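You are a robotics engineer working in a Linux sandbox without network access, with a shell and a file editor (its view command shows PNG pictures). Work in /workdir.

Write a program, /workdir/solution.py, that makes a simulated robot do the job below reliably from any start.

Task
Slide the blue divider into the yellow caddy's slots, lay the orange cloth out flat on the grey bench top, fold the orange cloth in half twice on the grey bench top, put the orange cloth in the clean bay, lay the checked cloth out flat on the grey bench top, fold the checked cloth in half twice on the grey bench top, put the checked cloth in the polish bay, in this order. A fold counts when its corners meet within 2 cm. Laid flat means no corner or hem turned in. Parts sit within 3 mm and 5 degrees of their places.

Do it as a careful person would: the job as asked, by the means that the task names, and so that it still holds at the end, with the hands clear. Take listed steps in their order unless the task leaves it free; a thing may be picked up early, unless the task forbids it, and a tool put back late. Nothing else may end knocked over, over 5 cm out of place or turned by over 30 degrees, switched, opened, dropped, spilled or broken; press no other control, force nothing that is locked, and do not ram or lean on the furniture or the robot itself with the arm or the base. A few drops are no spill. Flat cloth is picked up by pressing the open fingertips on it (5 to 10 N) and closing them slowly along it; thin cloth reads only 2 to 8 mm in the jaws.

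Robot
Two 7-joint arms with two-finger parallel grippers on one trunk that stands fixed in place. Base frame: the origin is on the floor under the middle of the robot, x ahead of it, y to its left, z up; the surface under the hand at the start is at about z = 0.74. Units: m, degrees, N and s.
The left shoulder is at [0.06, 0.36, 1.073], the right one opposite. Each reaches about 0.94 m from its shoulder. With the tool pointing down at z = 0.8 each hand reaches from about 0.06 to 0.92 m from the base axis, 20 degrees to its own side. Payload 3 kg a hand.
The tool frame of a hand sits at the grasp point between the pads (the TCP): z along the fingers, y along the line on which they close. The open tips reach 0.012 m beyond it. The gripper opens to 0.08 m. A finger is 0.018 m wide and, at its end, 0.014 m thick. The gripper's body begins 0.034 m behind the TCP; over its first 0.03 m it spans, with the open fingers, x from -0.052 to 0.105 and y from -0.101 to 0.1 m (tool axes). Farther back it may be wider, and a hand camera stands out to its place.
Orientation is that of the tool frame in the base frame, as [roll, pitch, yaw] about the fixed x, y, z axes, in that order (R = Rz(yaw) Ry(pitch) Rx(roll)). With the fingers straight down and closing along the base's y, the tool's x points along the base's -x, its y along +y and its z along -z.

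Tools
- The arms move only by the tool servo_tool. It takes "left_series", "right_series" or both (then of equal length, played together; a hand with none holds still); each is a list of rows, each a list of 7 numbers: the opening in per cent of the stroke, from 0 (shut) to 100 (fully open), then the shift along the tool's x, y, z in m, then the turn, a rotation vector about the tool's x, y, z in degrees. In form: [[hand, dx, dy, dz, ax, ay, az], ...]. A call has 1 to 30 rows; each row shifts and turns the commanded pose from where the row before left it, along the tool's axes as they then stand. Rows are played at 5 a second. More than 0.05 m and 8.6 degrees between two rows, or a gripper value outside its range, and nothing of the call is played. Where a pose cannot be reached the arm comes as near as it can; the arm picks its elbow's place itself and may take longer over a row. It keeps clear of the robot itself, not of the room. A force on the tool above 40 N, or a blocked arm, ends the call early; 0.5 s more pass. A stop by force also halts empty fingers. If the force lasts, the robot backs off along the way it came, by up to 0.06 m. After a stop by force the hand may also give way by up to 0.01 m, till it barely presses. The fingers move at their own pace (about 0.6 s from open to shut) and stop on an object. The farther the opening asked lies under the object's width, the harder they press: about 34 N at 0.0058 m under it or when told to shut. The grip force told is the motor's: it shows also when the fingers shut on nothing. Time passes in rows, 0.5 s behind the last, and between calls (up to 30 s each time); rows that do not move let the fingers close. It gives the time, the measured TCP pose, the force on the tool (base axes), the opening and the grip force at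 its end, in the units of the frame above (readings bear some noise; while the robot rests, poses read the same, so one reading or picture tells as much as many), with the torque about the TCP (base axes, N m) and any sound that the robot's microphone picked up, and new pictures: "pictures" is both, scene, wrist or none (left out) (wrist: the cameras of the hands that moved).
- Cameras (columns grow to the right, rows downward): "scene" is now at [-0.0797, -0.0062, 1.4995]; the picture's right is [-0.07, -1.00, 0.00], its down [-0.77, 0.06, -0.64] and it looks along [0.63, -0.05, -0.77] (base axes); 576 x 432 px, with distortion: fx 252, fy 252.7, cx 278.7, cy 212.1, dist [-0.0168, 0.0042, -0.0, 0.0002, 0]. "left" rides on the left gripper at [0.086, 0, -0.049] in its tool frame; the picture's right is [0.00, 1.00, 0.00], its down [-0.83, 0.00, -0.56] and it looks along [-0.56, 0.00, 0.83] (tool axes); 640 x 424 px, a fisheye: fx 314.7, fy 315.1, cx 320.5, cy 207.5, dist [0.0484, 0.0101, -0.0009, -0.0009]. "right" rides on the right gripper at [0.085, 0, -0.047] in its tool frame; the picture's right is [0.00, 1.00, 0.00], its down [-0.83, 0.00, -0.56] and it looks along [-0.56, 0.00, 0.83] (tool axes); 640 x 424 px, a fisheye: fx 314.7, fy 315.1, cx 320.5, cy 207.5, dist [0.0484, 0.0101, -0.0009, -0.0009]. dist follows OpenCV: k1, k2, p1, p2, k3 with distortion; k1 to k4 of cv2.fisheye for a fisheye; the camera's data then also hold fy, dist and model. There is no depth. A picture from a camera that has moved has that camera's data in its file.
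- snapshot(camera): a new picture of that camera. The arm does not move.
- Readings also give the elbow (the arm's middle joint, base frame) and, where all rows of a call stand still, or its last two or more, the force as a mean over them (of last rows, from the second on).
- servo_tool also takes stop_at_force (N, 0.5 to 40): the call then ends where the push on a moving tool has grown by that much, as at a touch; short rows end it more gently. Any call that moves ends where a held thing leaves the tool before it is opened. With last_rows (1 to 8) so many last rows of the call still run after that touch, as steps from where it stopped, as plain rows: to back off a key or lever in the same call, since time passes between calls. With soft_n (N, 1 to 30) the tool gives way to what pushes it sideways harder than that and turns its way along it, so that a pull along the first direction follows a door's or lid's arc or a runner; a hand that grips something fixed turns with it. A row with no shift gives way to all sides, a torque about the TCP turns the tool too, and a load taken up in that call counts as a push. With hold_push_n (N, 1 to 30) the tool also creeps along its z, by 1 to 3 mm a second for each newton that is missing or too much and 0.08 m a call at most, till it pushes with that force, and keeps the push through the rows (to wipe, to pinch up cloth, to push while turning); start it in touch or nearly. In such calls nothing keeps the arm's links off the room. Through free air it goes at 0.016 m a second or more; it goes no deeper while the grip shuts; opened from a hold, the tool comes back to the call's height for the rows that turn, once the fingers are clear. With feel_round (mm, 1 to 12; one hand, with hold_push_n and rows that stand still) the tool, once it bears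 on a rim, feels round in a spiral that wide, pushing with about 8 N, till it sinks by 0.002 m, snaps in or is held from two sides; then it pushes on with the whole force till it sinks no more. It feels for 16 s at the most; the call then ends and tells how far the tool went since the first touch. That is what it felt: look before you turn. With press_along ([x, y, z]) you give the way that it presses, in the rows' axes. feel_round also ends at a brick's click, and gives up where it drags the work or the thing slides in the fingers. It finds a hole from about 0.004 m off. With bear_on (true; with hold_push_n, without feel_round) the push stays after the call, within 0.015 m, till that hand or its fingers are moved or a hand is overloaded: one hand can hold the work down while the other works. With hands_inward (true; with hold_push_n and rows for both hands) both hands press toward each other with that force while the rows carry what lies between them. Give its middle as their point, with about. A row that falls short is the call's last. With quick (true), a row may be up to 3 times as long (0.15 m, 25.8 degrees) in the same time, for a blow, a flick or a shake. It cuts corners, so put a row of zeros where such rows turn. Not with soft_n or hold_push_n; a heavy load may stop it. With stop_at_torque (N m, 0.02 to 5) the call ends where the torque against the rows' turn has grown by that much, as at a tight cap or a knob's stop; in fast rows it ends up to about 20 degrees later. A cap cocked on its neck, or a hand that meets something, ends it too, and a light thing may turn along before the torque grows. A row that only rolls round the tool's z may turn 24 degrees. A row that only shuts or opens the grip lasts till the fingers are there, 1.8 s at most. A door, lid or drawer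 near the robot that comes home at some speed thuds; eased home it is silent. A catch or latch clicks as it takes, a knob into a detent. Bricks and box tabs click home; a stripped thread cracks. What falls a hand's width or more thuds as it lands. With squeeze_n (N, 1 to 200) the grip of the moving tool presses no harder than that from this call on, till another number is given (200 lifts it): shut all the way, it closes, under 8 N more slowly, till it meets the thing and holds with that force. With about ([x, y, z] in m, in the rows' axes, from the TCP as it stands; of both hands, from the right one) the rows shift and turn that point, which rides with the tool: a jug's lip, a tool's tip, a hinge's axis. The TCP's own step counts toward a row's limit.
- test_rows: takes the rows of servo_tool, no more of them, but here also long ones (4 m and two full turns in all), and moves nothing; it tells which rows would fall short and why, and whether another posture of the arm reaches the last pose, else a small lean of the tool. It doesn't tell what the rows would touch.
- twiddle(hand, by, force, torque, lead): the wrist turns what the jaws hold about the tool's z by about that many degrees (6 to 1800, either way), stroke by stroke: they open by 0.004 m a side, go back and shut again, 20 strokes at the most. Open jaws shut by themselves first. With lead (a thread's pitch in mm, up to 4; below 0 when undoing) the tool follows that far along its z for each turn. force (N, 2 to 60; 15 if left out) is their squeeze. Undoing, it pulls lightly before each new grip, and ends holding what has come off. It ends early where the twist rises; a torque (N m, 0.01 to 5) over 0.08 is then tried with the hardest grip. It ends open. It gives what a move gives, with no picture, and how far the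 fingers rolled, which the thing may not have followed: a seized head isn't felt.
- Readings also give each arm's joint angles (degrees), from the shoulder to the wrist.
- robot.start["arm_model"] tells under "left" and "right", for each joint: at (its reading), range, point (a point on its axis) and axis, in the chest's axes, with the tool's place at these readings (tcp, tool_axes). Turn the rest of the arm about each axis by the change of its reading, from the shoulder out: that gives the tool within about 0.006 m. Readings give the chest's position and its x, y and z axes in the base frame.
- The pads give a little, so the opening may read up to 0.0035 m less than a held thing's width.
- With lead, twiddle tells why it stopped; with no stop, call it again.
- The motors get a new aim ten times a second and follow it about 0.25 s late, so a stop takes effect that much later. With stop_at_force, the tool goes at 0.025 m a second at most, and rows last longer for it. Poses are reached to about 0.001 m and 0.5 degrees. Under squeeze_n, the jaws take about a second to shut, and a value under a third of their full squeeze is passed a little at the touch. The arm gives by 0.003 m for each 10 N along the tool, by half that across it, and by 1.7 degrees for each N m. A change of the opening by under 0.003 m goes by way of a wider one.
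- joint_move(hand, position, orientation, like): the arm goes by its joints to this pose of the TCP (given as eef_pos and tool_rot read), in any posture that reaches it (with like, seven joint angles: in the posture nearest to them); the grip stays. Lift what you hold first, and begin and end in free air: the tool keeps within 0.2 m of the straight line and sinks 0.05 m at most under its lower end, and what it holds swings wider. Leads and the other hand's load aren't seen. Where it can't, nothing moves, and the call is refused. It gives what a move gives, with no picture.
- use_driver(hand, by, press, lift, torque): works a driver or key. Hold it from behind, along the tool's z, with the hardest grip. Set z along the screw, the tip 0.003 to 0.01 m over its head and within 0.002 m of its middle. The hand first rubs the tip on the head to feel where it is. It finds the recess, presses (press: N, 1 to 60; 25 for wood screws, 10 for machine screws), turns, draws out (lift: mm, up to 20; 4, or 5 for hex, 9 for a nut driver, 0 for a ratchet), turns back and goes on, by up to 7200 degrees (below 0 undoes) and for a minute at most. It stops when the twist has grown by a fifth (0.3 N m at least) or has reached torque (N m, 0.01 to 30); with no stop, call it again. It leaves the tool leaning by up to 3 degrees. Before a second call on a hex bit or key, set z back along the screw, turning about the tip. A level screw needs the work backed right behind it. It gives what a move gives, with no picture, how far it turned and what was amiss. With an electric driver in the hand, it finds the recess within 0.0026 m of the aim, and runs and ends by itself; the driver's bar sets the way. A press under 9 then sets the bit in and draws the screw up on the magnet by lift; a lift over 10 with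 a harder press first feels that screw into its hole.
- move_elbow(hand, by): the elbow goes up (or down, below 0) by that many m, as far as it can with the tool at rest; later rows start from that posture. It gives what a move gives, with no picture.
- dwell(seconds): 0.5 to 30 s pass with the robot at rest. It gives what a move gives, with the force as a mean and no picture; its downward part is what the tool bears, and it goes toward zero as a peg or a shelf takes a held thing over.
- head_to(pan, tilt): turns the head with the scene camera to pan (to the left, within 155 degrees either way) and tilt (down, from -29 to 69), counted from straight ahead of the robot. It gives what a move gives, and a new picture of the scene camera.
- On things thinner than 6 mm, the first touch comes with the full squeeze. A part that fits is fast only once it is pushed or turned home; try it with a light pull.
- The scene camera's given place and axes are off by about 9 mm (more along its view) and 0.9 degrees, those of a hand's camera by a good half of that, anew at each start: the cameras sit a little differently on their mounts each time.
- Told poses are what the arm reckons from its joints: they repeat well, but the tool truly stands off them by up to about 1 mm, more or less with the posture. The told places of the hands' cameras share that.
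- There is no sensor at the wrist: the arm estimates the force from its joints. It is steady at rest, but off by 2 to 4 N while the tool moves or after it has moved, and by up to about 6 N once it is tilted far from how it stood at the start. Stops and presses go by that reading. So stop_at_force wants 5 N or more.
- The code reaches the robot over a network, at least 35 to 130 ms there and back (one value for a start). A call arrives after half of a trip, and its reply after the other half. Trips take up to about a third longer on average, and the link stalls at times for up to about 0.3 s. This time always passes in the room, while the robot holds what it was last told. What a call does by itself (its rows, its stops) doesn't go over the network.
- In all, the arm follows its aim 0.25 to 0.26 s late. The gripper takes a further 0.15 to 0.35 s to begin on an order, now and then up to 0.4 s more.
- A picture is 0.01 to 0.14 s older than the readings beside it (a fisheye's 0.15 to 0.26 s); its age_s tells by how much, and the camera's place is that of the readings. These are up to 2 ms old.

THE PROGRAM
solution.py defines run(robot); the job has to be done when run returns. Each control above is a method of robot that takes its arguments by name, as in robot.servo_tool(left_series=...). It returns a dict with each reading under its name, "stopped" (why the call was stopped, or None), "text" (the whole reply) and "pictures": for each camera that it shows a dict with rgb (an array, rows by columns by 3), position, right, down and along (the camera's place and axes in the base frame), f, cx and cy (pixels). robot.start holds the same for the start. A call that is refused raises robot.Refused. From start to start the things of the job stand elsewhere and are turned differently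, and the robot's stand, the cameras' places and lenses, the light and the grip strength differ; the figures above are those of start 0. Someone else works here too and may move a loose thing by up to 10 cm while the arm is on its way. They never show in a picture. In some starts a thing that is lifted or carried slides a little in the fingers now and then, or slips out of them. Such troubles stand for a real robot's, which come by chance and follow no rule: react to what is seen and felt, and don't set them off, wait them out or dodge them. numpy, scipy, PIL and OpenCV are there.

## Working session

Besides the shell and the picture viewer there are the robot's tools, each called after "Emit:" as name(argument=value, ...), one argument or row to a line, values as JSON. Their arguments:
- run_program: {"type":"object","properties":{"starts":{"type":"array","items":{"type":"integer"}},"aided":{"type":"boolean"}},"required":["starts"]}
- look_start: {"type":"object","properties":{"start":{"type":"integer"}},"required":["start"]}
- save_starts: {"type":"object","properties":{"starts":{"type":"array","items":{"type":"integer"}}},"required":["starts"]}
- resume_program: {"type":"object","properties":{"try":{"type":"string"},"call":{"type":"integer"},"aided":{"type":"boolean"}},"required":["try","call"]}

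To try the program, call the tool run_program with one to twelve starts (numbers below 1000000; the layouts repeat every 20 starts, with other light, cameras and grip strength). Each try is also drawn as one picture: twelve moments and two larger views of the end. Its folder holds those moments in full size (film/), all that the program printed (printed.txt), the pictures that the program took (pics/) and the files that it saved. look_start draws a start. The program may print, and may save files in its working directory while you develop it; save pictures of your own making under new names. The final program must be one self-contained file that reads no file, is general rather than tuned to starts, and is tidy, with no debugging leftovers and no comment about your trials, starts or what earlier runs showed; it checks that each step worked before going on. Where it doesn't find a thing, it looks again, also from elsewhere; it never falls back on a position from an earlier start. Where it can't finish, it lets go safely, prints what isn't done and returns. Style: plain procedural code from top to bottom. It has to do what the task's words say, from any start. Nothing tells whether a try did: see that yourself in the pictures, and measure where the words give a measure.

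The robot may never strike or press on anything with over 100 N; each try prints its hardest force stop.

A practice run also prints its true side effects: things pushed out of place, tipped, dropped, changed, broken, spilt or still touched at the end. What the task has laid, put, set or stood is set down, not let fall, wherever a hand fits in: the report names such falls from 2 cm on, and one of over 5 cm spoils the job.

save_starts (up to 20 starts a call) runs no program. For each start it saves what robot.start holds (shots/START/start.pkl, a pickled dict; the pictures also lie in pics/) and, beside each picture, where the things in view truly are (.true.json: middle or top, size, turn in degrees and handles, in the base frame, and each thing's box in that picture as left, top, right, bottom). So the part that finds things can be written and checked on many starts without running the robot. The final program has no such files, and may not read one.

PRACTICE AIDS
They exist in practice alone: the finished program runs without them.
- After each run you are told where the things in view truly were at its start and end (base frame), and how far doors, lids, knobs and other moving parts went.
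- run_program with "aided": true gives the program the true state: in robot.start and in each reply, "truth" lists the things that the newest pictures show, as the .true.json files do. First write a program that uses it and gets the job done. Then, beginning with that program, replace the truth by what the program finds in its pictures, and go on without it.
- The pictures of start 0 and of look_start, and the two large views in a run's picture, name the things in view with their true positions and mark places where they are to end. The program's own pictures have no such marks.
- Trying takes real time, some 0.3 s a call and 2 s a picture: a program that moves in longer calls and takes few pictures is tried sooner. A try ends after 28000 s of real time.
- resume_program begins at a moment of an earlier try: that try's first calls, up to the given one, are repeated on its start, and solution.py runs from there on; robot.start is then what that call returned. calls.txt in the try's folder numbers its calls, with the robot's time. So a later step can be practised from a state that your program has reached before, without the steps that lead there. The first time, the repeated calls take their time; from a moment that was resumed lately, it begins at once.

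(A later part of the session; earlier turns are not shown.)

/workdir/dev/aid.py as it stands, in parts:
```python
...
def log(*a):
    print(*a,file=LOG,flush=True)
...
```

Emit:
run_program(
  starts=[112,113,114,115,116,117,118,119,120,121,122,123],
  aided=true,
)

```text
start 112: the program ran to its end; ended at 794 s after 338 calls; force stops 2, the hardest at 40 N; side effects: none; picture: runs/045_start112/film.png
truly, at the start (base frame, m): blue divider middle [0.516, 0.373, 0.78], turned -112.0 degrees; orange cloth middle [0.462, -0.321, 0.758], its own corners [[0.439, -0.339, 0.741], [0.4, -0.256, 0.741], [0.488, -0.233, 0.741], [0.535, -0.401, 0.741]], 30% lying open; grey bench top top [0.695, 0.245, 0.74], turned 90.0 degrees; clean bay top [0.62, 0.2, 0.744], turned -180.0 degrees; checked cloth middle [0.688, -0.305, 0.757], its own corners [[0.744, -0.353, 0.744], [0.733, -0.242, 0.743], [0.68, -0.193, 0.744], [0.653, -0.366, 0.745]], 27% lying open; polish bay top [0.43, 0.2, 0.744], turned -180.0 degrees; yellow wiper caddy middle [0.525, 0.2, 0.767], turned -180.0 degrees; divider rest middle [0.516, 0.373, 0.751], turned -112.0 degrees
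truly, at the end (base frame, m): blue divider middle [0.525, 0.202, 0.778], turned -180.0 degrees; orange cloth middle [0.622, 0.203, 0.748], its own corners [[0.696, 0.265, 0.748], [0.7, 0.244, 0.745], [0.693, 0.257, 0.745], [0.691, 0.265, 0.747]], 27% lying open; grey bench top top [0.695, 0.245, 0.74], turned 90.0 degrees; clean bay top [0.619, 0.201, 0.744], turned 180.0 degrees; checked cloth middle [0.424, 0.202, 0.748], its own corners [[0.341, 0.158, 0.756], [0.35, 0.141, 0.748], [0.353, 0.142, 0.747], [0.357, 0.147, 0.745]], 27% lying open; polish bay top [0.429, 0.202, 0.744], turned 180.0 degrees; yellow wiper caddy middle [0.524, 0.202, 0.767], turned 180.0 degrees; divider rest middle [0.516, 0.373, 0.751], turned -112.0 degrees
Not done: the checked cloth

start 113: the program ran to its end; ended at 784 s after 336 calls; force stops 5, the hardest at 40 N; side effects: none; picture: runs/045_start113/film.png
truly, at the start (base frame, m): blue divider middle [0.593, 0.392, 0.78], turned -91.0 degrees; orange cloth middle [0.512, -0.271, 0.758], its own corners [[0.489, -0.289, 0.741], [0.45, -0.206, 0.741], [0.538, -0.183, 0.741], [0.585, -0.351, 0.741]], 30% lying open; grey bench top top [0.745, 0.295, 0.74], turned 90.0 degrees; clean bay top [0.67, 0.25, 0.744], turned -180.0 degrees; checked cloth middle [0.738, -0.255, 0.757], its own corners [[0.794, -0.303, 0.744], [0.783, -0.192, 0.743], [0.73, -0.143, 0.744], [0.703, -0.316, 0.745]], 27% lying open; polish bay top [0.48, 0.25, 0.744], turned -180.0 degrees; yellow wiper caddy middle [0.575, 0.25, 0.767], turned -180.0 degrees; divider rest middle [0.593, 0.392, 0.751], turned -91.0 degrees
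truly, at the end (base frame, m): blue divider middle [0.576, 0.249, 0.778], turned 180.0 degrees; orange cloth middle [0.67, 0.251, 0.749], its own corners [[0.736, 0.313, 0.753], [0.737, 0.313, 0.745], [0.746, 0.297, 0.745], [0.735, 0.316, 0.755]], 27% lying open; grey bench top top [0.745, 0.295, 0.74], turned 90.0 degrees; clean bay top [0.67, 0.25, 0.744], turned 180.0 degrees; checked cloth middle [0.768, -0.438, 0.759], its own corners [[0.727, -0.473, 0.741], [0.827, -0.452, 0.743], [0.767, -0.402, 0.741], [0.733, -0.394, 0.741]], 23% lying open; polish bay top [0.48, 0.25, 0.744], turned 180.0 degrees; yellow wiper caddy middle [0.575, 0.25, 0.767], turned 180.0 degrees; divider rest middle [0.593, 0.392, 0.751], turned -91.0 degrees
Not done: the checked cloth

start 114: the program ran to its end; ended at 788 s after 336 calls; force stops 1, the hardest at 40 N; side effects: none; picture: runs/045_start114/film.png
truly, at the start (base frame, m): blue divider middle [0.442, 0.423, 0.78], turned -106.0 degrees; orange cloth middle [0.412, -0.271, 0.758], its own corners [[0.388, -0.289, 0.741], [0.35, -0.206, 0.741], [0.438, -0.183, 0.741], [0.485, -0.351, 0.741]], 30% lying open; grey bench top top [0.645, 0.295, 0.74], turned 90.0 degrees; clean bay top [0.57, 0.25, 0.744], turned 180.0 degrees; checked cloth middle [0.638, -0.256, 0.757], its own corners [[0.694, -0.304, 0.744], [0.683, -0.193, 0.743], [0.63, -0.143, 0.744], [0.603, -0.317, 0.745]], 27% lying open; polish bay top [0.38, 0.25, 0.744], turned 180.0 degrees; yellow wiper caddy middle [0.475, 0.25, 0.767], turned 180.0 degrees; divider rest middle [0.442, 0.423, 0.751], turned -106.0 degrees
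truly, at the end (base frame, m): blue divider middle [0.475, 0.249, 0.778], turned 180.0 degrees; orange cloth middle [0.574, 0.25, 0.75], its own corners [[0.645, 0.312, 0.755], [0.638, 0.301, 0.755], [0.654, 0.3, 0.745], [0.639, 0.311, 0.753]], 26% lying open; grey bench top top [0.645, 0.295, 0.74], turned 90.0 degrees; clean bay top [0.57, 0.249, 0.744], turned 180.0 degrees; checked cloth middle [0.664, -0.164, 0.749], its own corners [[0.592, -0.149, 0.759], [0.699, -0.332, 0.755], [0.52, -0.175, 0.742], [0.695, -0.01, 0.751]], 52% lying open; polish bay top [0.38, 0.25, 0.744], turned 180.0 degrees; yellow wiper caddy middle [0.475, 0.25, 0.767], turned 180.0 degrees; divider rest middle [0.442, 0.423, 0.751], turned -106.0 degrees; oil can middle [0.955, -0.43, 0.833], turned -110.0 degrees
Not done: the checked cloth

start 115: the program ran to its end; ended at 242 s after 126 calls; force stops 0; side effects: wiper orange is still touched; picture: runs/045_start115/film.png
truly, at the start (base frame, m): blue divider middle [0.597, 0.384, 0.78], turned -73.0 degrees; orange cloth middle [0.512, -0.321, 0.758], its own corners [[0.488, -0.339, 0.741], [0.45, -0.256, 0.741], [0.538, -0.233, 0.741], [0.585, -0.401, 0.741]], 30% lying open; grey bench top top [0.745, 0.245, 0.74], turned 90.0 degrees; clean bay top [0.67, 0.2, 0.744], turned 180.0 degrees; checked cloth middle [0.738, -0.306, 0.757], its own corners [[0.794, -0.354, 0.744], [0.783, -0.243, 0.743], [0.73, -0.193, 0.744], [0.703, -0.367, 0.745]], 27% lying open; polish bay top [0.48, 0.2, 0.744], turned 180.0 degrees; yellow wiper caddy middle [0.575, 0.2, 0.767], turned 180.0 degrees; divider rest middle [0.597, 0.384, 0.751], turned -73.0 degrees
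truly, at the end (base frame, m): blue divider middle [0.574, 0.2, 0.778], turned -180.0 degrees; orange cloth middle [0.556, -0.322, 0.868], its own corners [[0.554, -0.377, 1.013], [0.564, -0.366, 0.837], [0.485, -0.23, 0.741], [0.618, -0.342, 0.778]], 17% lying open; grey bench top top [0.745, 0.245, 0.74], turned 90.0 degrees; clean bay top [0.67, 0.2, 0.744], turned -180.0 degrees; checked cloth middle [0.761, -0.482, 0.758], its own corners [[0.707, -0.509, 0.743], [0.824, -0.531, 0.741], [0.805, -0.442, 0.741], [0.726, -0.433, 0.743]], 20% lying open; polish bay top [0.48, 0.2, 0.744], turned -180.0 degrees; yellow wiper caddy middle [0.575, 0.2, 0.767], turned -180.0 degrees; divider rest middle [0.597, 0.384, 0.751], turned -73.0 degrees
Not done: the orange cloth and the checked cloth

start 116: the program ran to its end; ended at 802 s after 365 calls; force stops 3, the hardest at 40 N; side effects: none; picture: runs/045_start116/film.png
truly, at the start (base frame, m): blue divider middle [0.541, 0.399, 0.78], turned -104.0 degrees; orange cloth middle [0.462, -0.321, 0.758], its own corners [[0.439, -0.339, 0.741], [0.4, -0.256, 0.741], [0.488, -0.233, 0.741], [0.535, -0.401, 0.741]], 30% lying open; grey bench top top [0.695, 0.245, 0.74], turned 90.0 degrees; clean bay top [0.62, 0.2, 0.744], turned -180.0 degrees; checked cloth middle [0.688, -0.305, 0.757], its own corners [[0.744, -0.353, 0.744], [0.733, -0.242, 0.743], [0.68, -0.193, 0.744], [0.653, -0.366, 0.745]], 27% lying open; polish bay top [0.43, 0.2, 0.744], turned -180.0 degrees; yellow wiper caddy middle [0.525, 0.2, 0.767], turned -180.0 degrees; divider rest middle [0.541, 0.399, 0.751], turned -104.0 degrees
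truly, at the end (base frame, m): blue divider middle [0.524, 0.199, 0.778], turned 180.0 degrees; orange cloth middle [0.621, 0.203, 0.749], its own corners [[0.694, 0.26, 0.745], [0.69, 0.248, 0.751], [0.695, 0.263, 0.751], [0.689, 0.264, 0.746]], 26% lying open; grey bench top top [0.695, 0.245, 0.74], turned 90.0 degrees; clean bay top [0.62, 0.199, 0.744], turned 180.0 degrees; checked cloth middle [0.374, -0.172, 0.733], its own corners [[0.289, -0.314, 0.684], [0.291, -0.041, 0.674], [0.502, -0.033, 0.744], [0.502, -0.292, 0.761]], 77% lying open; polish bay top [0.43, 0.2, 0.744], turned 180.0 degrees; yellow wiper caddy middle [0.525, 0.199, 0.767], turned 180.0 degrees; divider rest middle [0.541, 0.399, 0.751], turned -104.0 degrees
Not done: the checked cloth

start 117: the program ran to its end; ended at 810 s after 361 calls; force stops 0; side effects: none; picture: runs/045_start117/film.png
truly, at the start (base frame, m): blue divider middle [0.472, 0.364, 0.78], turned -81.0 degrees; orange cloth middle [0.462, -0.321, 0.758], its own corners [[0.439, -0.339, 0.741], [0.4, -0.256, 0.741], [0.488, -0.233, 0.741], [0.535, -0.401, 0.741]], 30% lying open; grey bench top top [0.695, 0.245, 0.74], turned 90.0 degrees; clean bay top [0.62, 0.2, 0.744], turned -180.0 degrees; checked cloth middle [0.688, -0.305, 0.757], its own corners [[0.744, -0.353, 0.744], [0.733, -0.242, 0.743], [0.68, -0.193, 0.744], [0.653, -0.366, 0.745]], 27% lying open; polish bay top [0.43, 0.2, 0.744], turned -180.0 degrees; yellow wiper caddy middle [0.525, 0.2, 0.767], turned -180.0 degrees; divider rest middle [0.472, 0.364, 0.751], turned -81.0 degrees
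truly, at the end (base frame, m): blue divider middle [0.524, 0.2, 0.778], turned -180.0 degrees; orange cloth middle [0.619, 0.202, 0.748], its own corners [[0.694, 0.26, 0.749], [0.697, 0.244, 0.748], [0.691, 0.254, 0.745], [0.691, 0.26, 0.747]], 27% lying open; grey bench top top [0.695, 0.245, 0.74], turned 90.0 degrees; clean bay top [0.62, 0.2, 0.744], turned 180.0 degrees; checked cloth middle [0.433, 0.206, 0.748], its own corners [[0.367, 0.141, 0.748], [0.367, 0.147, 0.75], [0.364, 0.144, 0.745], [0.374, 0.141, 0.747]], 26% lying open; polish bay top [0.43, 0.2, 0.744], turned 180.0 degrees; yellow wiper caddy middle [0.525, 0.2, 0.767], turned 180.0 degrees; divider rest middle [0.472, 0.364, 0.751], turned -81.0 degrees
Not done: the checked cloth

start 118: the program ran to its end; ended at 803 s after 334 calls; force stops 2, the hardest at 40 N; side effects: none; picture: runs/045_start118/film.png
truly, at the start (base frame, m): blue divider middle [0.47, 0.441, 0.78], turned -116.0 degrees; orange cloth middle [0.462, -0.271, 0.758], its own corners [[0.439, -0.289, 0.741], [0.4, -0.206, 0.741], [0.488, -0.183, 0.741], [0.535, -0.351, 0.741]], 30% lying open; grey bench top top [0.695, 0.295, 0.74], turned 90.0 degrees; clean bay top [0.62, 0.25, 0.744], turned -180.0 degrees; checked cloth middle [0.688, -0.255, 0.757], its own corners [[0.744, -0.303, 0.744], [0.733, -0.192, 0.743], [0.68, -0.143, 0.744], [0.653, -0.316, 0.745]], 27% lying open; polish bay top [0.43, 0.25, 0.744], turned -180.0 degrees; yellow wiper caddy middle [0.525, 0.25, 0.767], turned -180.0 degrees; divider rest middle [0.47, 0.441, 0.751], turned -116.0 degrees
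truly, at the end (base frame, m): blue divider middle [0.524, 0.249, 0.778], turned 180.0 degrees; orange cloth middle [0.381, -0.124, 0.744], its own corners [[0.492, 0.012, 0.748], [0.491, -0.245, 0.741], [0.37, -0.254, 0.744], [0.361, 0.014, 0.742]], 71% lying open; grey bench top top [0.695, 0.295, 0.74], turned 90.0 degrees; clean bay top [0.62, 0.248, 0.744], turned 180.0 degrees; checked cloth middle [0.765, -0.435, 0.757], its own corners [[0.718, -0.435, 0.741], [0.817, -0.505, 0.741], [0.803, -0.416, 0.742], [0.753, -0.388, 0.741]], 22% lying open; polish bay top [0.43, 0.249, 0.744], turned 180.0 degrees; yellow wiper caddy middle [0.525, 0.248, 0.767], turned 180.0 degrees; divider rest middle [0.47, 0.441, 0.751], turned -116.0 degrees
Not done: the orange cloth and the checked cloth

start 119: the program ran to its end; ended at 726 s after 311 calls; force stops 0; side effects: none; picture: runs/045_start119/film.png
truly, at the start (base frame, m): blue divider middle [0.572, 0.443, 0.78], turned -109.0 degrees; orange cloth middle [0.512, -0.271, 0.758], its own corners [[0.489, -0.289, 0.741], [0.45, -0.206, 0.741], [0.538, -0.183, 0.741], [0.585, -0.351, 0.741]], 30% lying open; grey bench top top [0.745, 0.295, 0.74], turned 90.0 degrees; clean bay top [0.67, 0.25, 0.744], turned -180.0 degrees; checked cloth middle [0.738, -0.255, 0.757], its own corners [[0.794, -0.303, 0.744], [0.783, -0.192, 0.743], [0.73, -0.143, 0.744], [0.703, -0.316, 0.745]], 27% lying open; polish bay top [0.48, 0.25, 0.744], turned -180.0 degrees; yellow wiper caddy middle [0.575, 0.25, 0.767], turned -180.0 degrees; divider rest middle [0.572, 0.443, 0.751], turned -109.0 degrees
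truly, at the end (base frame, m): blue divider middle [0.574, 0.25, 0.778], turned 180.0 degrees; orange cloth middle [0.671, 0.254, 0.748], its own corners [[0.742, 0.307, 0.745], [0.739, 0.314, 0.752], [0.746, 0.313, 0.751], [0.74, 0.315, 0.745]], 26% lying open; grey bench top top [0.745, 0.295, 0.74], turned 90.0 degrees; clean bay top [0.67, 0.25, 0.744], turned 179.0 degrees; checked cloth middle [0.484, 0.252, 0.749], its own corners [[0.418, 0.199, 0.763], [0.423, 0.182, 0.751], [0.416, 0.185, 0.749], [0.419, 0.19, 0.745]], 25% lying open; polish bay top [0.48, 0.251, 0.744], turned 179.0 degrees; yellow wiper caddy middle [0.575, 0.25, 0.767], turned 179.0 degrees; divider rest middle [0.572, 0.443, 0.751], turned -109.0 degrees
Done.

start 120: the program ran to its end; ended at 797 s after 328 calls; force stops 5, the hardest at 40 N; side effects: none; picture: runs/045_start120/film.png
truly, at the start (base frame, m): blue divider middle [0.489, 0.42, 0.78], turned -70.0 degrees; orange cloth middle [0.412, -0.271, 0.758], its own corners [[0.388, -0.289, 0.741], [0.35, -0.206, 0.741], [0.438, -0.183, 0.741], [0.485, -0.351, 0.741]], 30% lying open; grey bench top top [0.645, 0.295, 0.74], turned 90.0 degrees; clean bay top [0.57, 0.25, 0.744], turned 180.0 degrees; checked cloth middle [0.638, -0.256, 0.757], its own corners [[0.694, -0.304, 0.744], [0.683, -0.193, 0.743], [0.63, -0.143, 0.744], [0.603, -0.317, 0.745]], 27% lying open; polish bay top [0.38, 0.25, 0.744], turned 180.0 degrees; yellow wiper caddy middle [0.475, 0.25, 0.767], turned 180.0 degrees; divider rest middle [0.489, 0.42, 0.751], turned -70.0 degrees
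truly, at the end (base frame, m): blue divider middle [0.473, 0.249, 0.778], turned -180.0 degrees; orange cloth middle [0.56, -0.106, 0.742], its own corners [[0.41, -0.233, 0.741], [0.439, 0.042, 0.741], [0.688, 0.017, 0.741], [0.688, -0.252, 0.741]], 98% lying open; grey bench top top [0.645, 0.295, 0.74], turned 90.0 degrees; clean bay top [0.569, 0.25, 0.744], turned -180.0 degrees; checked cloth middle [0.764, -0.44, 0.757], its own corners [[0.715, -0.484, 0.741], [0.837, -0.504, 0.743], [0.768, -0.394, 0.741], [0.721, -0.383, 0.743]], 25% lying open; polish bay top [0.379, 0.25, 0.744], turned -180.0 degrees; yellow wiper caddy middle [0.474, 0.25, 0.767], turned -180.0 degrees; divider rest middle [0.487, 0.426, 0.751], turned -70.0 degrees; oil can middle [0.955, -0.43, 0.833], turned -110.0 degrees
Not done: the orange cloth and the checked cloth

start 121: the program ran to its end; ended at 811 s after 350 calls; force stops 0; side effects: none; picture: runs/045_start121/film.png
truly, at the start (base frame, m): blue divider middle [0.526, 0.439, 0.78], turned -90.0 degrees; orange cloth middle [0.512, -0.271, 0.758], its own corners [[0.489, -0.289, 0.741], [0.45, -0.206, 0.741], [0.538, -0.183, 0.741], [0.585, -0.351, 0.741]], 30% lying open; grey bench top top [0.745, 0.295, 0.74], turned 90.0 degrees; clean bay top [0.67, 0.25, 0.744], turned -180.0 degrees; checked cloth middle [0.738, -0.255, 0.757], its own corners [[0.794, -0.303, 0.744], [0.783, -0.192, 0.743], [0.73, -0.143, 0.744], [0.703, -0.316, 0.745]], 27% lying open; polish bay top [0.48, 0.25, 0.744], turned -180.0 degrees; yellow wiper caddy middle [0.575, 0.25, 0.767], turned -180.0 degrees; divider rest middle [0.526, 0.439, 0.751], turned -90.0 degrees
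truly, at the end (base frame, m): blue divider middle [0.574, 0.252, 0.778], turned 180.0 degrees; orange cloth middle [0.663, 0.251, 0.748], its own corners [[0.729, 0.313, 0.746], [0.72, 0.307, 0.751], [0.728, 0.32, 0.755], [0.725, 0.322, 0.745]], 26% lying open; grey bench top top [0.745, 0.295, 0.74], turned 90.0 degrees; clean bay top [0.67, 0.251, 0.744], turned 180.0 degrees; checked cloth middle [0.58, -0.128, 0.757], its own corners [[0.53, -0.093, 0.741], [0.581, -0.148, 0.741], [0.558, -0.058, 0.743], [0.53, -0.085, 0.765]], 23% lying open; polish bay top [0.48, 0.252, 0.744], turned 180.0 degrees; yellow wiper caddy middle [0.575, 0.252, 0.767], turned 180.0 degrees; divider rest middle [0.526, 0.439, 0.751], turned -90.0 degrees
Not done: the checked cloth

start 122: the program ran to its end; ended at 813 s after 347 calls; force stops 3, the hardest at 40 N; side effects: none; picture: runs/045_start122/film.png
truly, at the start (base frame, m): blue divider middle [0.589, 0.407, 0.78], turned -92.0 degrees; orange cloth middle [0.512, -0.271, 0.758], its own corners [[0.489, -0.289, 0.741], [0.45, -0.206, 0.741], [0.538, -0.183, 0.741], [0.585, -0.351, 0.741]], 30% lying open; grey bench top top [0.745, 0.295, 0.74], turned 90.0 degrees; clean bay top [0.67, 0.25, 0.744], turned -180.0 degrees; checked cloth middle [0.738, -0.255, 0.757], its own corners [[0.794, -0.303, 0.744], [0.783, -0.192, 0.743], [0.73, -0.143, 0.744], [0.703, -0.316, 0.745]], 27% lying open; polish bay top [0.48, 0.25, 0.744], turned -180.0 degrees; yellow wiper caddy middle [0.575, 0.25, 0.767], turned -180.0 degrees; divider rest middle [0.589, 0.407, 0.751], turned -92.0 degrees
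truly, at the end (base frame, m): blue divider middle [0.574, 0.25, 0.778], turned -180.0 degrees; orange cloth middle [0.676, 0.252, 0.751], its own corners [[0.746, 0.296, 0.745], [0.739, 0.309, 0.746], [0.743, 0.315, 0.748], [0.734, 0.318, 0.748]], 24% lying open; grey bench top top [0.745, 0.295, 0.74], turned 90.0 degrees; clean bay top [0.67, 0.25, 0.744], turned -180.0 degrees; checked cloth middle [0.43, -0.118, 0.736], its own corners [[0.329, 0.012, 0.685], [0.333, -0.256, 0.694], [0.55, -0.247, 0.758], [0.551, 0.018, 0.75]], 81% lying open; polish bay top [0.48, 0.25, 0.744], turned -180.0 degrees; yellow wiper caddy middle [0.575, 0.25, 0.767], turned -180.0 degrees; divider rest middle [0.589, 0.407, 0.751], turned -92.0 degrees
Not done: the checked cloth

start 123: the program ran to its end; ended at 793 s after 328 calls; force stops 2, the hardest at 40 N; side effects: none; picture: runs/045_start123/film.png
truly, at the start (base frame, m): blue divider middle [0.602, 0.448, 0.78], turned -110.0 degrees; orange cloth middle [0.512, -0.271, 0.758], its own corners [[0.489, -0.289, 0.741], [0.45, -0.206, 0.741], [0.538, -0.183, 0.741], [0.585, -0.351, 0.741]], 30% lying open; grey bench top top [0.745, 0.295, 0.74], turned 90.0 degrees; clean bay top [0.67, 0.25, 0.744], turned -180.0 degrees; checked cloth middle [0.738, -0.255, 0.757], its own corners [[0.794, -0.303, 0.744], [0.783, -0.192, 0.743], [0.73, -0.143, 0.744], [0.703, -0.316, 0.745]], 27% lying open; polish bay top [0.48, 0.25, 0.744], turned -180.0 degrees; yellow wiper caddy middle [0.575, 0.25, 0.767], turned -180.0 degrees; divider rest middle [0.602, 0.448, 0.751], turned -110.0 degrees
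truly, at the end (base frame, m): blue divider middle [0.576, 0.249, 0.778], turned 179.0 degrees; orange cloth middle [0.669, 0.246, 0.748], its own corners [[0.741, 0.31, 0.748], [0.74, 0.297, 0.75], [0.735, 0.304, 0.745], [0.737, 0.309, 0.747]], 27% lying open; grey bench top top [0.745, 0.295, 0.74], turned 90.0 degrees; clean bay top [0.671, 0.248, 0.744], turned 180.0 degrees; checked cloth middle [0.423, -0.124, 0.733], its own corners [[0.343, 0.007, 0.675], [0.542, 0.016, 0.755], [0.553, -0.255, 0.744], [0.339, -0.264, 0.68]], 78% lying open; polish bay top [0.481, 0.249, 0.744], turned 180.0 degrees; yellow wiper caddy middle [0.576, 0.249, 0.767], turned 180.0 degrees; divider rest middle [0.602, 0.448, 0.751], turned -110.0 degrees
Not done: the checked cloth
```

```bash
cd /workdir; python3 dev/t_line.py 045 | sed 's/\[2\/2\]//g' | cut -c1-1100
```

```text
112  ##DIVIDER 53##[4.8] 3:.28P^~ 4:.28P[2.6/2] 5:.92H2 6:.76S 7:.97H0 8:.70S 9:.99 <F1 10:ok6> <F2~ 11:ok6>~ 12:ok6>[3.5]d[4.4] 13:ok12>[4.0] STOWED23 ##ORANGE 387## 14:.17D[4.4] 15:.29P[9/2] 16:.47P^[3.7/2] 17:.56P[2/2.6] 18:.93**H2 19:.82S 20:.97[2.6/7]H0 21:.78S 22:.99 <F1 23:ok5> <F2~ 24:ok5>~ 25:ok5>~ 26:ok5>[3.7]d[4.8] 27:ok16>[8] 28:ok16>[4.4] STOWED22 t=790 

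113  ##DIVIDER 57##[8] 3:.28P[2/3.8] 4:.40P^[2.7/2.7] 5:.94[2.7/2]H0 6:.77S 7:.79[7/3.4]H2 8:.56S 9:.98[3.4/2]H0 10:.72S 11:.99 <F1[2.7/2] 12:ok6> <F2[3.8]d[3.4] 13:BAD30> U.26D[4.6]^~! 15:.20D[5.3] 16:.30P[10/2.7] 17:.38P[3.0/3.8] 18:.34Pf[3.4/3.4] 19:.32P[2/4.9] 20:.36Pf~ 21:.36D*[3.0] 22:.29P****[4.9/3.4] 23:.78^[2/2.7]H2 24:.73S 25:.97 <F1[2/2.7] 26:ok8> <F2[3.4]d[4.9] 27:ok20>[4.2] STOWED24 ##ORANGE 782## t=782 

114  ##DIVIDER 52##[4.3] 3:.29P~ 4:.29P~ 5:.29Pf~ 6:.29P[10/2] 7:.78[2/8]H2 8:.73S 9:.96H0 10:.73S*~ 11:.78S 12:1.00 <F1[2.7/2.9] 13:ok3> <F2[3.2]d[4.0]~! 14:BAD149> U.28D[3.3] 16:.19Pf[8/11] 17:.24Pf[2/4.0] 18:.48P[2/8] 19:.61P[2/9] 20:.67P^[2/9] 21:.64Pf^[3.4/2] 22:.82[2.9/3.2]H2 23:.73S 24:.98 <F1[3.4/2.7] 25:ok16> <F2[3.3]d[3.7] 26:ok24>[3.2] STOWED20 ##ORANGE 729## 27:.24D[4.0] 28:.29P[2/2.9] t=783 

115  ##DIVIDER 54##[6] 3:.28P~ 4:.28P[3.6/2] 5:.69P[2/3.6]~~~~~~ t=222 

116  ##DIVIDER 145##[3.8] 3:.28P[2/4.6] 4:.75T3 5:.77[9/2.7]H2 6:.68S 7:.97H0 8:.69S 9:.98 <F1 10:ok6> <F2[7]R 11:ok6>[7]R 12:BAD6> U.48*** 14:.80S 15:.97H0 16:.69S 17:.98 <F1 18:ok9> <F2[5.4]d[4.6] 19:ok11>[6] STOWED17 ##ORANGE 629## 20:.17D[6] 21:.21Pf[3.8/2.7] 22:.33Pf[2/8] 23:.71Pf[2/2.7] 24:.85[7/8]H2 t=795 

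117  ##DIVIDER 55##[5.0] 3:.28P 4:.89H2 5:.75S 6:.96H0 7:.77S 8:.81^[2/3.1]H2 9:.73S~ 10:.99 <F1 11:ok4> <F2[3.1]d[4.5] 12:ok13>[3.6] STOWED17 ##ORANGE 386## 13:.22D[7] 14:.29P[4.2/2] 15:.82^H2 16:.80S 17:.97 <F1 18:ok3> <F2[3.4]d[3.9] 19:ok26>[7] STOWED10 FETCH[0] FETCH[0] FETCH[0] FETCH[1] FETCH[0] FETCH[0] t=805 

118  ##DIVIDER 54##[8] 3:.28P[2/3.7] 4:.81[6/2]H2 5:.75S 6:.96[2/4.6]H0 7:.71S 8:.98 <F1 9:ok6> <F2[6]R 10:ok7>[6]R 11:ok7>[7]R 12:ok7>[6]R 13:ok7> U.48*[5.0/9] 15:.40D*[2] 16:.27Pf[5.0/3.7] 17:.51Pf[3.6/2] 18:.83[5.4/2]H2 19:.76S 20:.97 <F1 21:ok4> <F2[3.7]d[4.3] 22:ok16>[8] 23:ok15>[3.4] STOWED36 FETCH[2] 26:.17P[3.7/6] 27:.52Pf[2/2.7] 28:.82[5.3/8]H0 t=796 

119  ##DIVIDER 56##[4.2] 3:.29P 4:.80T3 5:.83^[0/2]H2 6:.84H0 7:.78S 8:.78[3.0/3.0]H2 9:.53S 10:.98H0 11:.74S 12:1.00 <F1 13:ok3> <F2[3.4]d[4.2] 14:ok13>[4.4] STOWED10 ##ORANGE 408## 15:.20D[2.7] 16:.26P[2.8/2] 17:.48P 18:.55P^[3.1/2] 19:.54P 20:.95[2/10]H0 21:.75S 22:.98 <F1 23:ok14> <F2[3.3]d[4.2] 24:ok16>[3.8] STOWED21 ##CHECKED 724## t=724 

120  ##DIVIDER 77##[4.6] 3:.29P[2/3.0]~!~ 4:.23P[2.9/5.0] 5:.33Pf[3.0/10] 6:.45Pf[12/3.0] 7:.53P^[2.6/3.2] 8:.64P[10/3.2] 9:.81T1 10:.81[3.0/3.0]H2 11:.58S*~ 12:.60S*~ 13:.74S 14:.98H0 15:.77S 16:.80^[3.0/3.0]H2 17:.67S 18:.96T1 19:.95^[11/2]H0 20:.72S 21:.97Pf**^[2/0] 22:.92T1 23:.91T3 24:.92T1 25:.93[2.6/2]H0 26:.67S*~ 27:.80S t=792 

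121  ##DIVIDER 56##[4.8] 3:.29P^ 4:.91T3 5:.92H0 6:.81S 7:.83^[2/2.9]H2 8:.74S 9:.96^H0 10:.69S 11:.99 <F1 12:ok4> <F2[3.4]d[4.1] 13:ok13>[7] STOWED16 ##ORANGE 401## 14:.22D[4.6] 15:.27P[3.6/2] 16:.44Pf 17:.76[2/9]H2 18:.79S 19:.96^H0 20:.74S 21:.98^H0 22:.74S 23:.97 <F1 24:ok9> <F2[3.1]d[3.8] 25:ok17>[11] 26:ok17>[3.1] STOWED27 FETCH[0] FETCH[2] t=798 

122  ##DIVIDER 55##[4.7] 3:.28P^ 4:.59P 5:.95[2/0]H0 6:.88^H2 7:.75S 8:.96[2/0]H0 9:.89*H2 10:.72S 11:.96Pf** 12:.89H2 13:.75S 14:.98 <F1 15:ok3> <F2[3.2]d[4.0] 16:ok10>[3.2] STOWED25 ##ORANGE 486## 17:.19D[3.6] 18:.26P 19:.69Pf^ 20:.72D[2]^~! 21:.19Pf^[3.2/4.0]~~ 22:.23D[3.2] 23:.33P^[9/2.9] 24:.48Pf^[3.2/2] 25:.46P[4.3/2.9] 26:.89H2 t=807 

123  ##DIVIDER 56##[4.4] 3:.28P[2/8] 4:.78[10/2]H2 5:.78S 6:.98H0 7:.70S 8:.99 <F1^ 9:ok4> <F2[3.2]d[4.0] 10:ok14>[3.6] STOWED13 ##ORANGE 322## 11:.21D[7] 12:.19P[3.4/2] 13:.43P[2.8/2] 14:.54P^ 15:.77T3 16:.76H2 17:.78S 18:.98 <F1 19:ok6> <F2[11]R 20:BAD5> U.48**[3.6/10] 22:.35D[3.6] 23:.39Pf[3.8/2] 24:.53Pf[1/2]! 25:.48Pf[7/2] 26:.87[2/2.8]H2 t=786 
```

```bash
cd /workdir; cat > dev/t_f3.py <<'E'
# corner offsets through fold 2 and the stow, in the cloth's own axes: u = crease2 -> near hem, v = crease1 -> hem side; layers sorted
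import sys,re,glob,json,numpy as np
def C(l): return np.array(json.loads(re.search(r'(\[\[.*?\]\])',l).group(1)),float)
for f in sorted(glob.glob('/workdir/runs/%s_start*/log.txt'%sys.argv[1])):
    L=open(f).read().split('\n'); st=re.search(r'start(\d+)',f).group(1); last=None; order=None
    for i,l in enumerate(L):
        if l.strip().startswith('seen'): last=C(l)
        if l.startswith('FOLDED') and 'PAIRS [' in l:
            p=[float(x) for x in re.search(r'PAIRS \[(.*)\]',l).group(1).split()]
            if p[5]>200:
                c=last; far=np.argsort(-c[:,0])[:2]; near=np.argsort(-c[:,0])[2:]
                top=lambda ix:ix[np.argsort(-c[ix,2])]
                far,near=top(far),top(near); order=[near[0],near[1],far[1],far[0]]
                a=np.radians(35); U=np.array([np.cos(a),np.sin(a)]); V=np.array([-np.sin(a),np.cos(a)])
                strip='strip(top-bot) near u%+3.0f v%+3.0f far u%+3.0f v%+3.0f'%(-(c[near[0]]-c[near[1]])[:2]@U,(c[near[0]]-c[near[1]])[:2]@V,(c[far[0]]-c[far[1]])[:2]@U,(c[far[0]]-c[far[1]])[:2]@V)
            else:
                c=last[order]; d=c-np.median(c,0)
                print(st,strip,'| fold',' '.join('(%+3.0f,%+3.0f,%2.0f)'%(-x[0],x[1],z-740) for x,z in zip(d,c[:,2])),'max %2.0f'%p[5],l.split()[1],re.search(r'quad \[(.*?)\]',l).group(1).replace('.',''))
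        for tag in ('edge','stowed'):
            if l.strip().startswith(tag+' ') and order is not None:
                c=C(l)[order]; d=c-np.median(c,0)
                if tag=='edge': uv=np.column_stack([-d[:,0],d[:,1]])
                else: s=1 if 'ora' in l else -1; uv=np.column_stack([s*d[:,1],s*d[:,0]])
                extra=re.search(r' w([\d.]+)',L[i-1]).group(1) if tag=='edge' else L[i+1][:45]
                print(' '*47,'%-6s'%tag,' '.join('(%+3.0f,%+3.0f,%2.0f)'%(*x,z-740) for x,z in zip(uv,c[:,2])),'max %2.0f'%max(np.linalg.norm(a-b) for a in c for b in c),extra)
E
python3 dev/t_f3.py 045
```

```text
112 strip(top-bot) near u -4 v -0 far u -1 v -1 | fold ( -2, +0, 6) ( +5, +1, 4) ( +2, +0, 2) ( -7, +0, 1) max 12 True 135 138 135 141
                                                edge   ( -4, -0, 6) ( +6, +0, 4) ( +4, -0, 2) ( -6, +0, 1) max 12 4.0
                                                stowed (-16, +6, 5) ( +4, +2, 8) ( +4, -4, 7) ( -4, -2, 5) max 23 STOWED [145. 144.] out [77. 80.] area 1.04 PA
112 strip(top-bot) near u -1 v +0 far u -1 v -2 | fold ( -1, +0,12) ( +1, -0, 4) ( +1, -2, 3) (-12, +4, 1) max 16 True 132 138 141 140
                                                edge   ( -1, +1,11) ( +2, -1, 3) ( +1, -3, 2) (-12, +3, 1) max 15 8.1
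112 strip(top-bot) near u -1 v +0 far u -1 v -2 | fold ( -1, +0,12) ( +3, -0, 3) ( +1, -2, 2) (-11, +6, 1) max 16 True 133 143 144 134
                                                edge   ( -4, +2,12) ( +4, -2, 3) ( +4, -3, 2) ( -8, +4, 1) max 14 4.4
                                                stowed (-14,+10,16) ( +4, +2, 8) ( +2, -2, 7) ( -2, -6, 5) max 22 STOWED [150. 142.] out [81. 80.] area 0.99 PA
113 strip(top-bot) near u -1 v +3 far u -0 v +3 | fold ( -4, +4, 4) (+11,-10, 3) ( +4, -4, 5) (-15, +4, 1) max 30 False 133 137 138 149
113 strip(top-bot) near u +3 v +1 far u -5 v -0 | fold ( -2, +2, 7) ( +4, -4, 8) ( +2, -2, 7) (-12, +4, 1) max 20 True 132 138 141 141
                                                edge   ( -2, +2, 7) ( +4, -3, 8) ( +2, -2, 7) (-14, +3, 1) max 19 4.2
                                                stowed (-16,+10, 5) ( +3, -2,15) ( +0, -0,13) ( +0, +0, 5) max 24 STOWED [143. 147.] out [77. 74.] area 1.02 PA
114 strip(top-bot) near u -1 v +0 far u -2 v +0 | fold (+59,-44, 5) (+59,-42, 1) (-61,+44, 1) (-59,+42, 3) max 149 False 144 164 123 150
114 strip(top-bot) near u -7 v -0 far u +5 v-10 | fold ( -0, +1, 7) ( +3, +6, 4) ( -0, -1, 3) ( -2,-17, 1) max 24 True 135 135 134 143
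                                                edge   ( -1, +2, 6) ( +3, +6, 4) ( +1, -2, 3) ( -1,-18, 1) max 25 3.2
                                                stowed ( -5, -4,15) ( +6, +3,15) ( +5, -3,13) ( -6,+12, 5) max 20 STOWED [147. 144.] out [81. 83.] area 1.01 PA
116 strip(top-bot) near u -5 v -1 far u -1 v -2 | fold ( -2, -1, 7) ( +2, +1, 7) ( +2, -4, 1) ( -6, +2, 1) max 11 True 137 139 136 139
                                                edge   ( -7, -0, 6) ( +5, +0, 8) ( +4, -4, 1) ( -4, +2, 1) max 13 5.9
                                                stowed (-14, -2,11) ( +2, +3,11) ( +2, -3, 6) ( -2, +2, 5) max 17 STOWED [141. 140.] out [75. 78.] area 0.99 PA
117 strip(top-bot) near u -1 v -2 far u -1 v -2 | fold ( -0, -1, 6) ( +0, +3, 3) ( +2, +0, 1) (-12, +0, 1) max 13 True 134 136 137 140
                                                edge   ( -2, -1, 5) ( +2, +3, 3) ( +2, +0, 1) (-12, +0, 1) max 15 3.6
                                                stowed (-13, +4, 8) ( +3, +2, 9) ( +3, -2, 7) ( -3, -2, 5) max 17 STOWED [143. 144.] out [80. 81.] area 1.02 PA
117 strip(top-bot) near u -3 v +2 far u +0 v -1 | fold ( -4, +1, 6) ( +5, -1, 5) ( +4, -7, 1) (-17, +8, 1) max 26 True 135 139 142 145
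                                                edge   ( -4, +1, 6) ( +5, -1, 4) ( +4, -6, 1) (-18, +8, 1) max 26 7.3
                                                stowed ( -5, -0,10) ( +1, -0, 8) ( +1, -7, 7) ( -1, +3, 5) max 10 STOWED [160. 166.] out [85. 83.] area 1.00 PA
118 strip(top-bot) near u -4 v +2 far u +3 v -2 | fold ( +1, -2, 5) ( +2, -4, 7) (-11, +4, 1) ( -1, +2, 1) max 16 True 134 138 134 138
                                                edge   ( +0, -2, 5) ( +0, -4, 7) (-10, +5, 1) ( -0, +2, 1) max 15 8.1
118 strip(top-bot) near u -4 v +2 far u +3 v -2 | fold ( +1, -2, 5) ( -0, -3, 7) (-10, +6, 1) ( -0, +2, 1) max 15 True 130 135 138 139
                                                edge   ( +5, -5, 7) (-13, +2, 5) ( -5, +3, 1) ( +5, -2, 1) max 19 3.4
                                                stowed ( +2, -2,14) (-29,+14, 5) ( -2, +1, 5) ( +3, -1, 5) max 36 STOWED [152. 149.] out [75. 85.] area 1.05 PA
119 strip(top-bot) near u -3 v +0 far u -0 v +1 | fold ( -0, -0, 8) ( +2, +0, 7) ( +0, -4, 1) (-10, +2, 1) max 13 True 133 138 139 141
                                                edge   ( -1, -1, 8) ( +2, +1, 7) ( +1, -3, 1) ( -9, +3, 1) max 13 4.4
                                                stowed ( +0, -2,12) ( +0, +5,11) ( +2, -1, 5) ( -6, +1, 5) max 10 STOWED [142. 141.] out [77. 80.] area 1.02 PA
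119 strip(top-bot) near u +0 v +0 far u -6 v -2 | fold ( -0, +2,14) ( +4, -1, 5) ( +0, +1, 3) ( -8, -3, 1) max 16 True 134 141 137 139
                                                edge   ( -2, +3, 9) ( +6, -1, 4) ( +2, +1, 3) ( -6, -3, 1) max 12 3.8
                                                stowed (-12, +0,23) ( +6, -4,11) ( +2, +2, 9) ( -2, -0, 5) max 21 STOWED [136. 148.] out [75. 78.] area 0.93 PA
121 strip(top-bot) near u -3 v +3 far u -1 v +2 | fold ( -2, +0, 8) ( +2, +2, 7) ( +2, -4, 1) (-10, -0, 2) max 13 True 132 137 141 142
                                                edge   ( -2, -0, 9) ( +2, +2, 9) ( +4, -4, 1) (-10, +0, 2) max 14 7.2
                                                stowed (-10, -6,11) ( +4, +2,15) ( +4, -2, 5) ( -4, +2, 6) max 16 STOWED [142. 138.] out [77. 73.] area 1.02 PA
121 strip(top-bot) near u -5 v -2 far u -0 v +1 | fold ( -0, +0,18) ( +2, +2,12) ( +0, +0, 3) ( -4, -1, 1) max 17 True 134 139 138 144
                                                edge   ( -1, -0,18) ( +3, +2,12) ( +1, +0, 3) ( -4, -0, 1) max 17 11.3
121 strip(top-bot) near u -5 v -2 far u -0 v +1 | fold ( -2, -0,18) ( +4, +2,13) ( +2, +0, 3) ( -4, -0, 1) max 17 True 136 141 139 137
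                                                edge   ( -4, +0,17) ( +4, +2,12) ( +2, +0, 3) ( -2, -1, 1) max 16 3.1
                                                stowed ( -8,-18,21) ( +2, +0,17) ( +2, -0, 8) ( -2, +2, 5) max 27 STOWED [149. 134.] out [71. 81.] area 0.91 PA
122 strip(top-bot) near u -0 v -1 far u -3 v -0 | fold ( +2, -2, 6) ( +2, +0, 4) ( -2, +4, 3) ( -8, -0, 1) max 10 True 134 135 139 142
                                                edge   ( -2, -2, 6) ( +6, +0, 4) ( +2, +4, 4) ( -4, +0, 1) max 11 3.2
                                                stowed (-16, +5, 5) ( +6, -7, 8) ( +3, +2, 8) ( -3, -2, 6) max 25 STOWED [147. 130.] out [71. 76.] area 0.92 PA
123 strip(top-bot) near u -3 v +0 far u +1 v +1 | fold ( +0, +0, 5) ( +6, +0, 2) ( -0, -1, 1) ( -8, +1, 1) max 14 True 137 136 136 142
                                                edge   ( -2, +0, 5) ( +8, +0, 2) ( +2, -2, 1) ( -7, +1, 1) max 15 3.6
                                                stowed (-10, +2,10) ( +4, +2, 8) ( +2, -2, 7) ( -2, -4, 5) max 13 STOWED [142. 142.] out [76. 80.] area 1.01 PA
```

```bash
cd /workdir; tail -32 runs/045_start115/log.txt | cut -c1-330; grep -h -B1 -A0 "SHORT" runs/045_start11[2-4]/log.txt runs/045_start12[02]/log.txt | grep SHORT | cut -c1-300
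```

```text
   straighten right [21.7, 8.3, -25.0, 146.4, 30.4, 34.0, -134.5]
look04 #62 t=106(351) elb 0.27 [-13, -12, 32, 122, -17, 77, -67]
    seen ora [[488, -339, 741], [450, -256, 741], [538, -233, 741], [585, -401, 741]] open 0.3 top 0.792 sides [91, 91, 174, 115]
state orange share 0.28 stalled 0 open 0.3
pair score 0.75 fingers False [ 0.566 -0.235] [ 0.585 -0.394] off true [28.  7.]
   straighten right [-12.7, -11.8, 31.7, 121.5, -16.9, 76.7, -67.0]
touch #66 t=114(371) | L [0.5574, -0.2471, 0.7572] F[-0.1, -0.9, 5.9] w39.6 | R [0.5791, -0.3791, 0.7541] F[-1.1, 1.0, 3.1] w40.0 elb 0.19 [-12, 32, 8, 130, 3, 20, -106]
pinch #67 t=121(426) | L [0.5574, -0.2477, 0.7569] F[-1.1, -0.6, 8.7] w3.6 | R [0.579, -0.3788, 0.7541] F[-1.9, -0.8, 5.9] w2.0 elb 0.19 [-12, 32, 9, 130, 3, 19, -107]
taut 0.194 #70 t=129(486) | L [0.5792, -0.0584, 1.0256] F[1.0, -3.8, 0.1] w3.2 | R [0.5816, -0.2474, 1.0216] F[0.5, 2.3, -0.7] w2.0 elb 0.24 [-4, 0, 15, 126, 5, 53, -81]
out #71 t=132(512) | L [0.3119, -0.0537, 0.8014] F[-0.6, -8.4, 2.8] w3.2 | R [0.3126, -0.2437, 0.8] F[0.1, 8.1, -0.9] w2.0 elb 0.25 [1, 14, 16, 150, 10, 56, -80]
laid #72 t=136(540) | L [0.6895, -0.0545, 0.7623] F[-3.4, -3.2, 5.7] w3.2 | R [0.6891, -0.242, 0.7617] F[-0.8, 2.3, 0.7] w2.0 elb 0.26 [4, 43, 6, 104, -8, 33, -75]
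look05 #76 t=143(569) elb 0.30 [24, 13, 12, 92, -22, 89, -51]
    seen ora [[457, -208, 741], [478, 0, 742], [675, -14, 748], [669, -254, 742]] open 0.72 top 0.761 sides [209, 198, 240, 217]
state orange share 0.69 stalled 1 open 0.72
pair score 2.82 fingers False [ 0.479 -0.004] [ 0.458 -0.232] off true [ 4. 24.]
touch #78 t=149(582) | L [0.4924, -0.0186, 0.7545] F[-2.2, -0.2, 4.0] w40.4 | R [0.4699, -0.217, 0.7542] F[-2.3, -2.6, 4.7] w40.0 elb 0.28 [14, 24, 3, 147, -9, 9, -58]
pinch #79 t=156(621) | L [0.4921, -0.0195, 0.7544] F[-1.1, 0.1, 9.3] w2.4 | R [0.471, -0.2166, 0.7541] F[-1.3, -0.8, 8.9] w3.6 elb 0.28 [14, 24, 3, 147, -9, 9, -57]
taut 0.214 #82 t=162(653) | L [0.5783, -0.0573, 1.0241] F[-1.3, -4.7, 0.7] w2.4 | R [0.5799, -0.2681, 1.0227] F[-0.2, 2.9, 0.6] w3.6 elb 0.24 [4, 0, 6, 126, 0, 54, -80]
out #83 t=165(682) | L [0.3125, -0.0529, 0.7971] F[-0.3, -5.6, 1.8] w2.4 | R [0.3117, -0.2633, 0.7968] F[-0.2, 2.4, -1.2] w3.2 elb 0.26 [8, 16, 7, 149, 10, 60, -84]
laid #84 t=169(716) | L [0.6897, -0.0552, 0.761] F[-0.6, -1.6, 1.8] w2.4 | R [0.6907, -0.2643, 0.7629] F[-2.6, 0.7, 2.7] w3.6 elb 0.26 [7, 43, 2, 105, -2, 33, -80]
look06 #90 t=176(762) elb 0.34 [37, 17, 9, 86, -19, 95, -42]
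    seen ora [[529, 16, 1119], [512, -15, 925], [432, 43, 787], [505, 56, 870]] open 0.12 top 1.138 sides [197, 170, 111, 253]
   SHORT [[0.005, 0.025, 0.001, 0.0, 0.3, 0.1], [0.0, 0.0, 0.0, 0.0, 0.2, 0.0]] head pan, tilt: [-7.0, 47.3]
   SHORT [[0.008, 0.013, 0.007, 0.2, 1.6, 0.1], [0.0, 0.0, 0.0, 0.1, 0.0, 0.1]] head pan, tilt: [-7.0, 47.3]
look07 #103 t=199(890) elb 0.32 [34, 9, 16, 97, -18, 93, -38]
    seen ora [[467, 19, 1121], [440, -27, 928], [394, 27, 787], [447, 35, 870]] open 0.12 top 1.138 sides [200, 158, 99, 252]
   SHORT [[0.006, 0.024, 0.0, 0.2, 0.1, 0.4], [0.0, 0.0, 0.0, 0.1, 0.0, 0.0]] head pan, tilt: [-7.0, 47.3]
   SHORT [[0.009, 0.012, 0.008, 0.3, 1.3, 0.3], [0.0, 0.0, 0.0, 0.2, 0.0, 0.0]] head pan, tilt: [-7.0, 47.3]
look08 #116 t=222(1023) elb 0.32 [32, 9, 18, 97, -18, 93, -37]
    seen ora [[445, 56, 1126], [455, -8, 932], [376, 14, 788], [439, 57, 869]] open 0.12 top 1.138 sides [205, 166, 111, 257]
   SHORT [[0.008, 0.021, 0.0, 0.3, 0.2, 0.0], [0.0, 0.0, 0.001, 0.2, 0.1, 0.4]] head pan, tilt: [-7.0, 47.3]
   SHORT [[0.009, 0.013, 0.01, 0.1, 1.5, 0.2], [0.0, 0.0, 0.001, 0.3, 0.1, 0.2]] head pan, tilt: [-7.0, 47.3]
   SHORT [[0.012, 0.41, 0.134, 73.961, 15.646, 0.3], [0.059, 0.017, 0.351, 73.961, 39.846, 0.0]] stopped in row 2 (right hand): the arm was blocked; the commanded pose is now the measured one
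   SHORT [[0.0, 0.013, 0.048, 1.446, 0.9, 0.0], [0.001, 0.0, 0.045, 0.054, 0.2, 0.1]] stops so far: 1
   SHORT [[0.001, 0.0, 0.035, 0.134, 0.165, 0.2], [0.001, 0.001, 0.022, 0.166, 0.035, 0.1]] stops so far: 1
   SHORT [[0.003, 0.017, 0.048, 1.748, 1.17, 0.2], [0.002, 0.001, 0.045, 0.352, 0.112, 0.1]] stops so far: 3, the hardest at 40 N
   SHORT [[0.002, 0.015, 0.05, 1.648, 0.77, 0.1], [0.001, 0.002, 0.045, 0.052, 0.015, 0.3]] stops so far: 3, the hardest at 40 N
   SHORT [[0.0, 0.001, 0.035, 0.116, 0.082, 0.3], [0.001, 0.001, 0.023, 0.216, 0.118, 0.1]] stops so far: 3, the hardest at 40 N
   SHORT [[0.005, 0.016, 0.004, 2.0, 0.2, 0.0]] stopped in row 11 (right hand): the arm was blocked; the commanded pose is now the measured one
   SHORT [[0.002, 0.01, 0.048, 0.789, 0.1, 0.2], [0.002, 0.001, 0.046, 0.211, 0.1, 0.0]] stops so far: 1
   SHORT [[0.001, 0.003, 0.047, 0.057, 0.03, 0.0], [0.001, 0.0, 0.044, 0.057, 0.039, 0.1]] head pan, tilt: [-5.2, 51.6]
   SHORT [[0.001, 0.002, 0.036, 0.175, 0.03, 0.0], [0.001, 0.001, 0.023, 0.025, 0.123, 0.3]] head pan, tilt: [-5.2, 51.6]
   SHORT [[0.001, 0.0, 0.013, 0.031, 0.03, 0.0], [0.0, 0.0, 0.0, 0.069, 0.053, 0.0]] head pan, tilt: [-5.2, 51.6]
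   SHORT [[0.234, 0.001, 0.002, 0.1, 0.1, 0.0], [0.235, 0.0, 0.002, 0.0, 0.1, 0.0]] stopped in row 5 (right hand): the force on the tool passed its limit at 40 N (the readings are from after the stop); the commanded pose is now the measured one
   SHORT [[0.0, 0.0, 0.089, 0.1, 0.2, 0.0], [0.0, 0.001, 0.077, 0.1, 0.0, 0.3]] stops so far: 1, the hardest at 40 N
   SHORT [[0.0, 0.001, 0.035, 0.1, 0.3, 0.2], [0.001, 0.001, 0.021, 0.1, 0.2, 0.4]] head pan, tilt: [-2.6, 51.7]
   SHORT [[0.001, 0.002, 0.01, 0.1, 0.0, 0.2], [0.001, 0.0, 0.001, 0.0, 0.0, 0.1]] head pan, tilt: [-2.6, 51.7]
   SHORT [[0.274, 0.001, 0.002, 0.1, 0.0, 0.1], [0.274, 0.001, 0.002, 0.0, 0.1, 0.1]] stopped in row 4 (right hand): the force on the tool passed its limit at 40 N (the readings are from after the stop); the commanded pose is now the measured one
   SHORT [[0.238, 0.001, 0.002, 0.2, 0.1, 0.2], [0.239, 0.0, 0.002, 0.1, 0.0, 0.1]] stopped in row 6 (right hand): the force on the tool passed its limit at 40 N (the readings are from after the stop); the commanded pose is now the measured one
   SHORT [[0.221, 0.001, 0.002, 0.1, 0.1, 0.1], [0.22, 0.001, 0.002, 0.0, 0.1, 0.0]] stopped in row 6 (right hand): the force on the tool passed its limit at 40 N (the readings are from after the stop); the commanded pose is now the measured one
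   SHORT [[0.004, 0.03, 0.014, 4.7, 0.0, 0.1]] stopped in row 8 (right hand): the arm was blocked (forearm on something outside); the commanded pose is now the measured one
   SHORT [[0.0, 0.001, 0.0, 0.2, 0.1, 0.1], [0.021, 0.022, 0.0, 0.1, 0.0, 0.3]] stops so far: 4, the hardest at 40 N
   SHORT [[0.0, 0.001, 0.0, 0.1, 0.1, 0.3], [0.006, 0.028, 0.012, 0.8, 2.2, 0.3]] stops so far: 4, the hardest at 40 N
```

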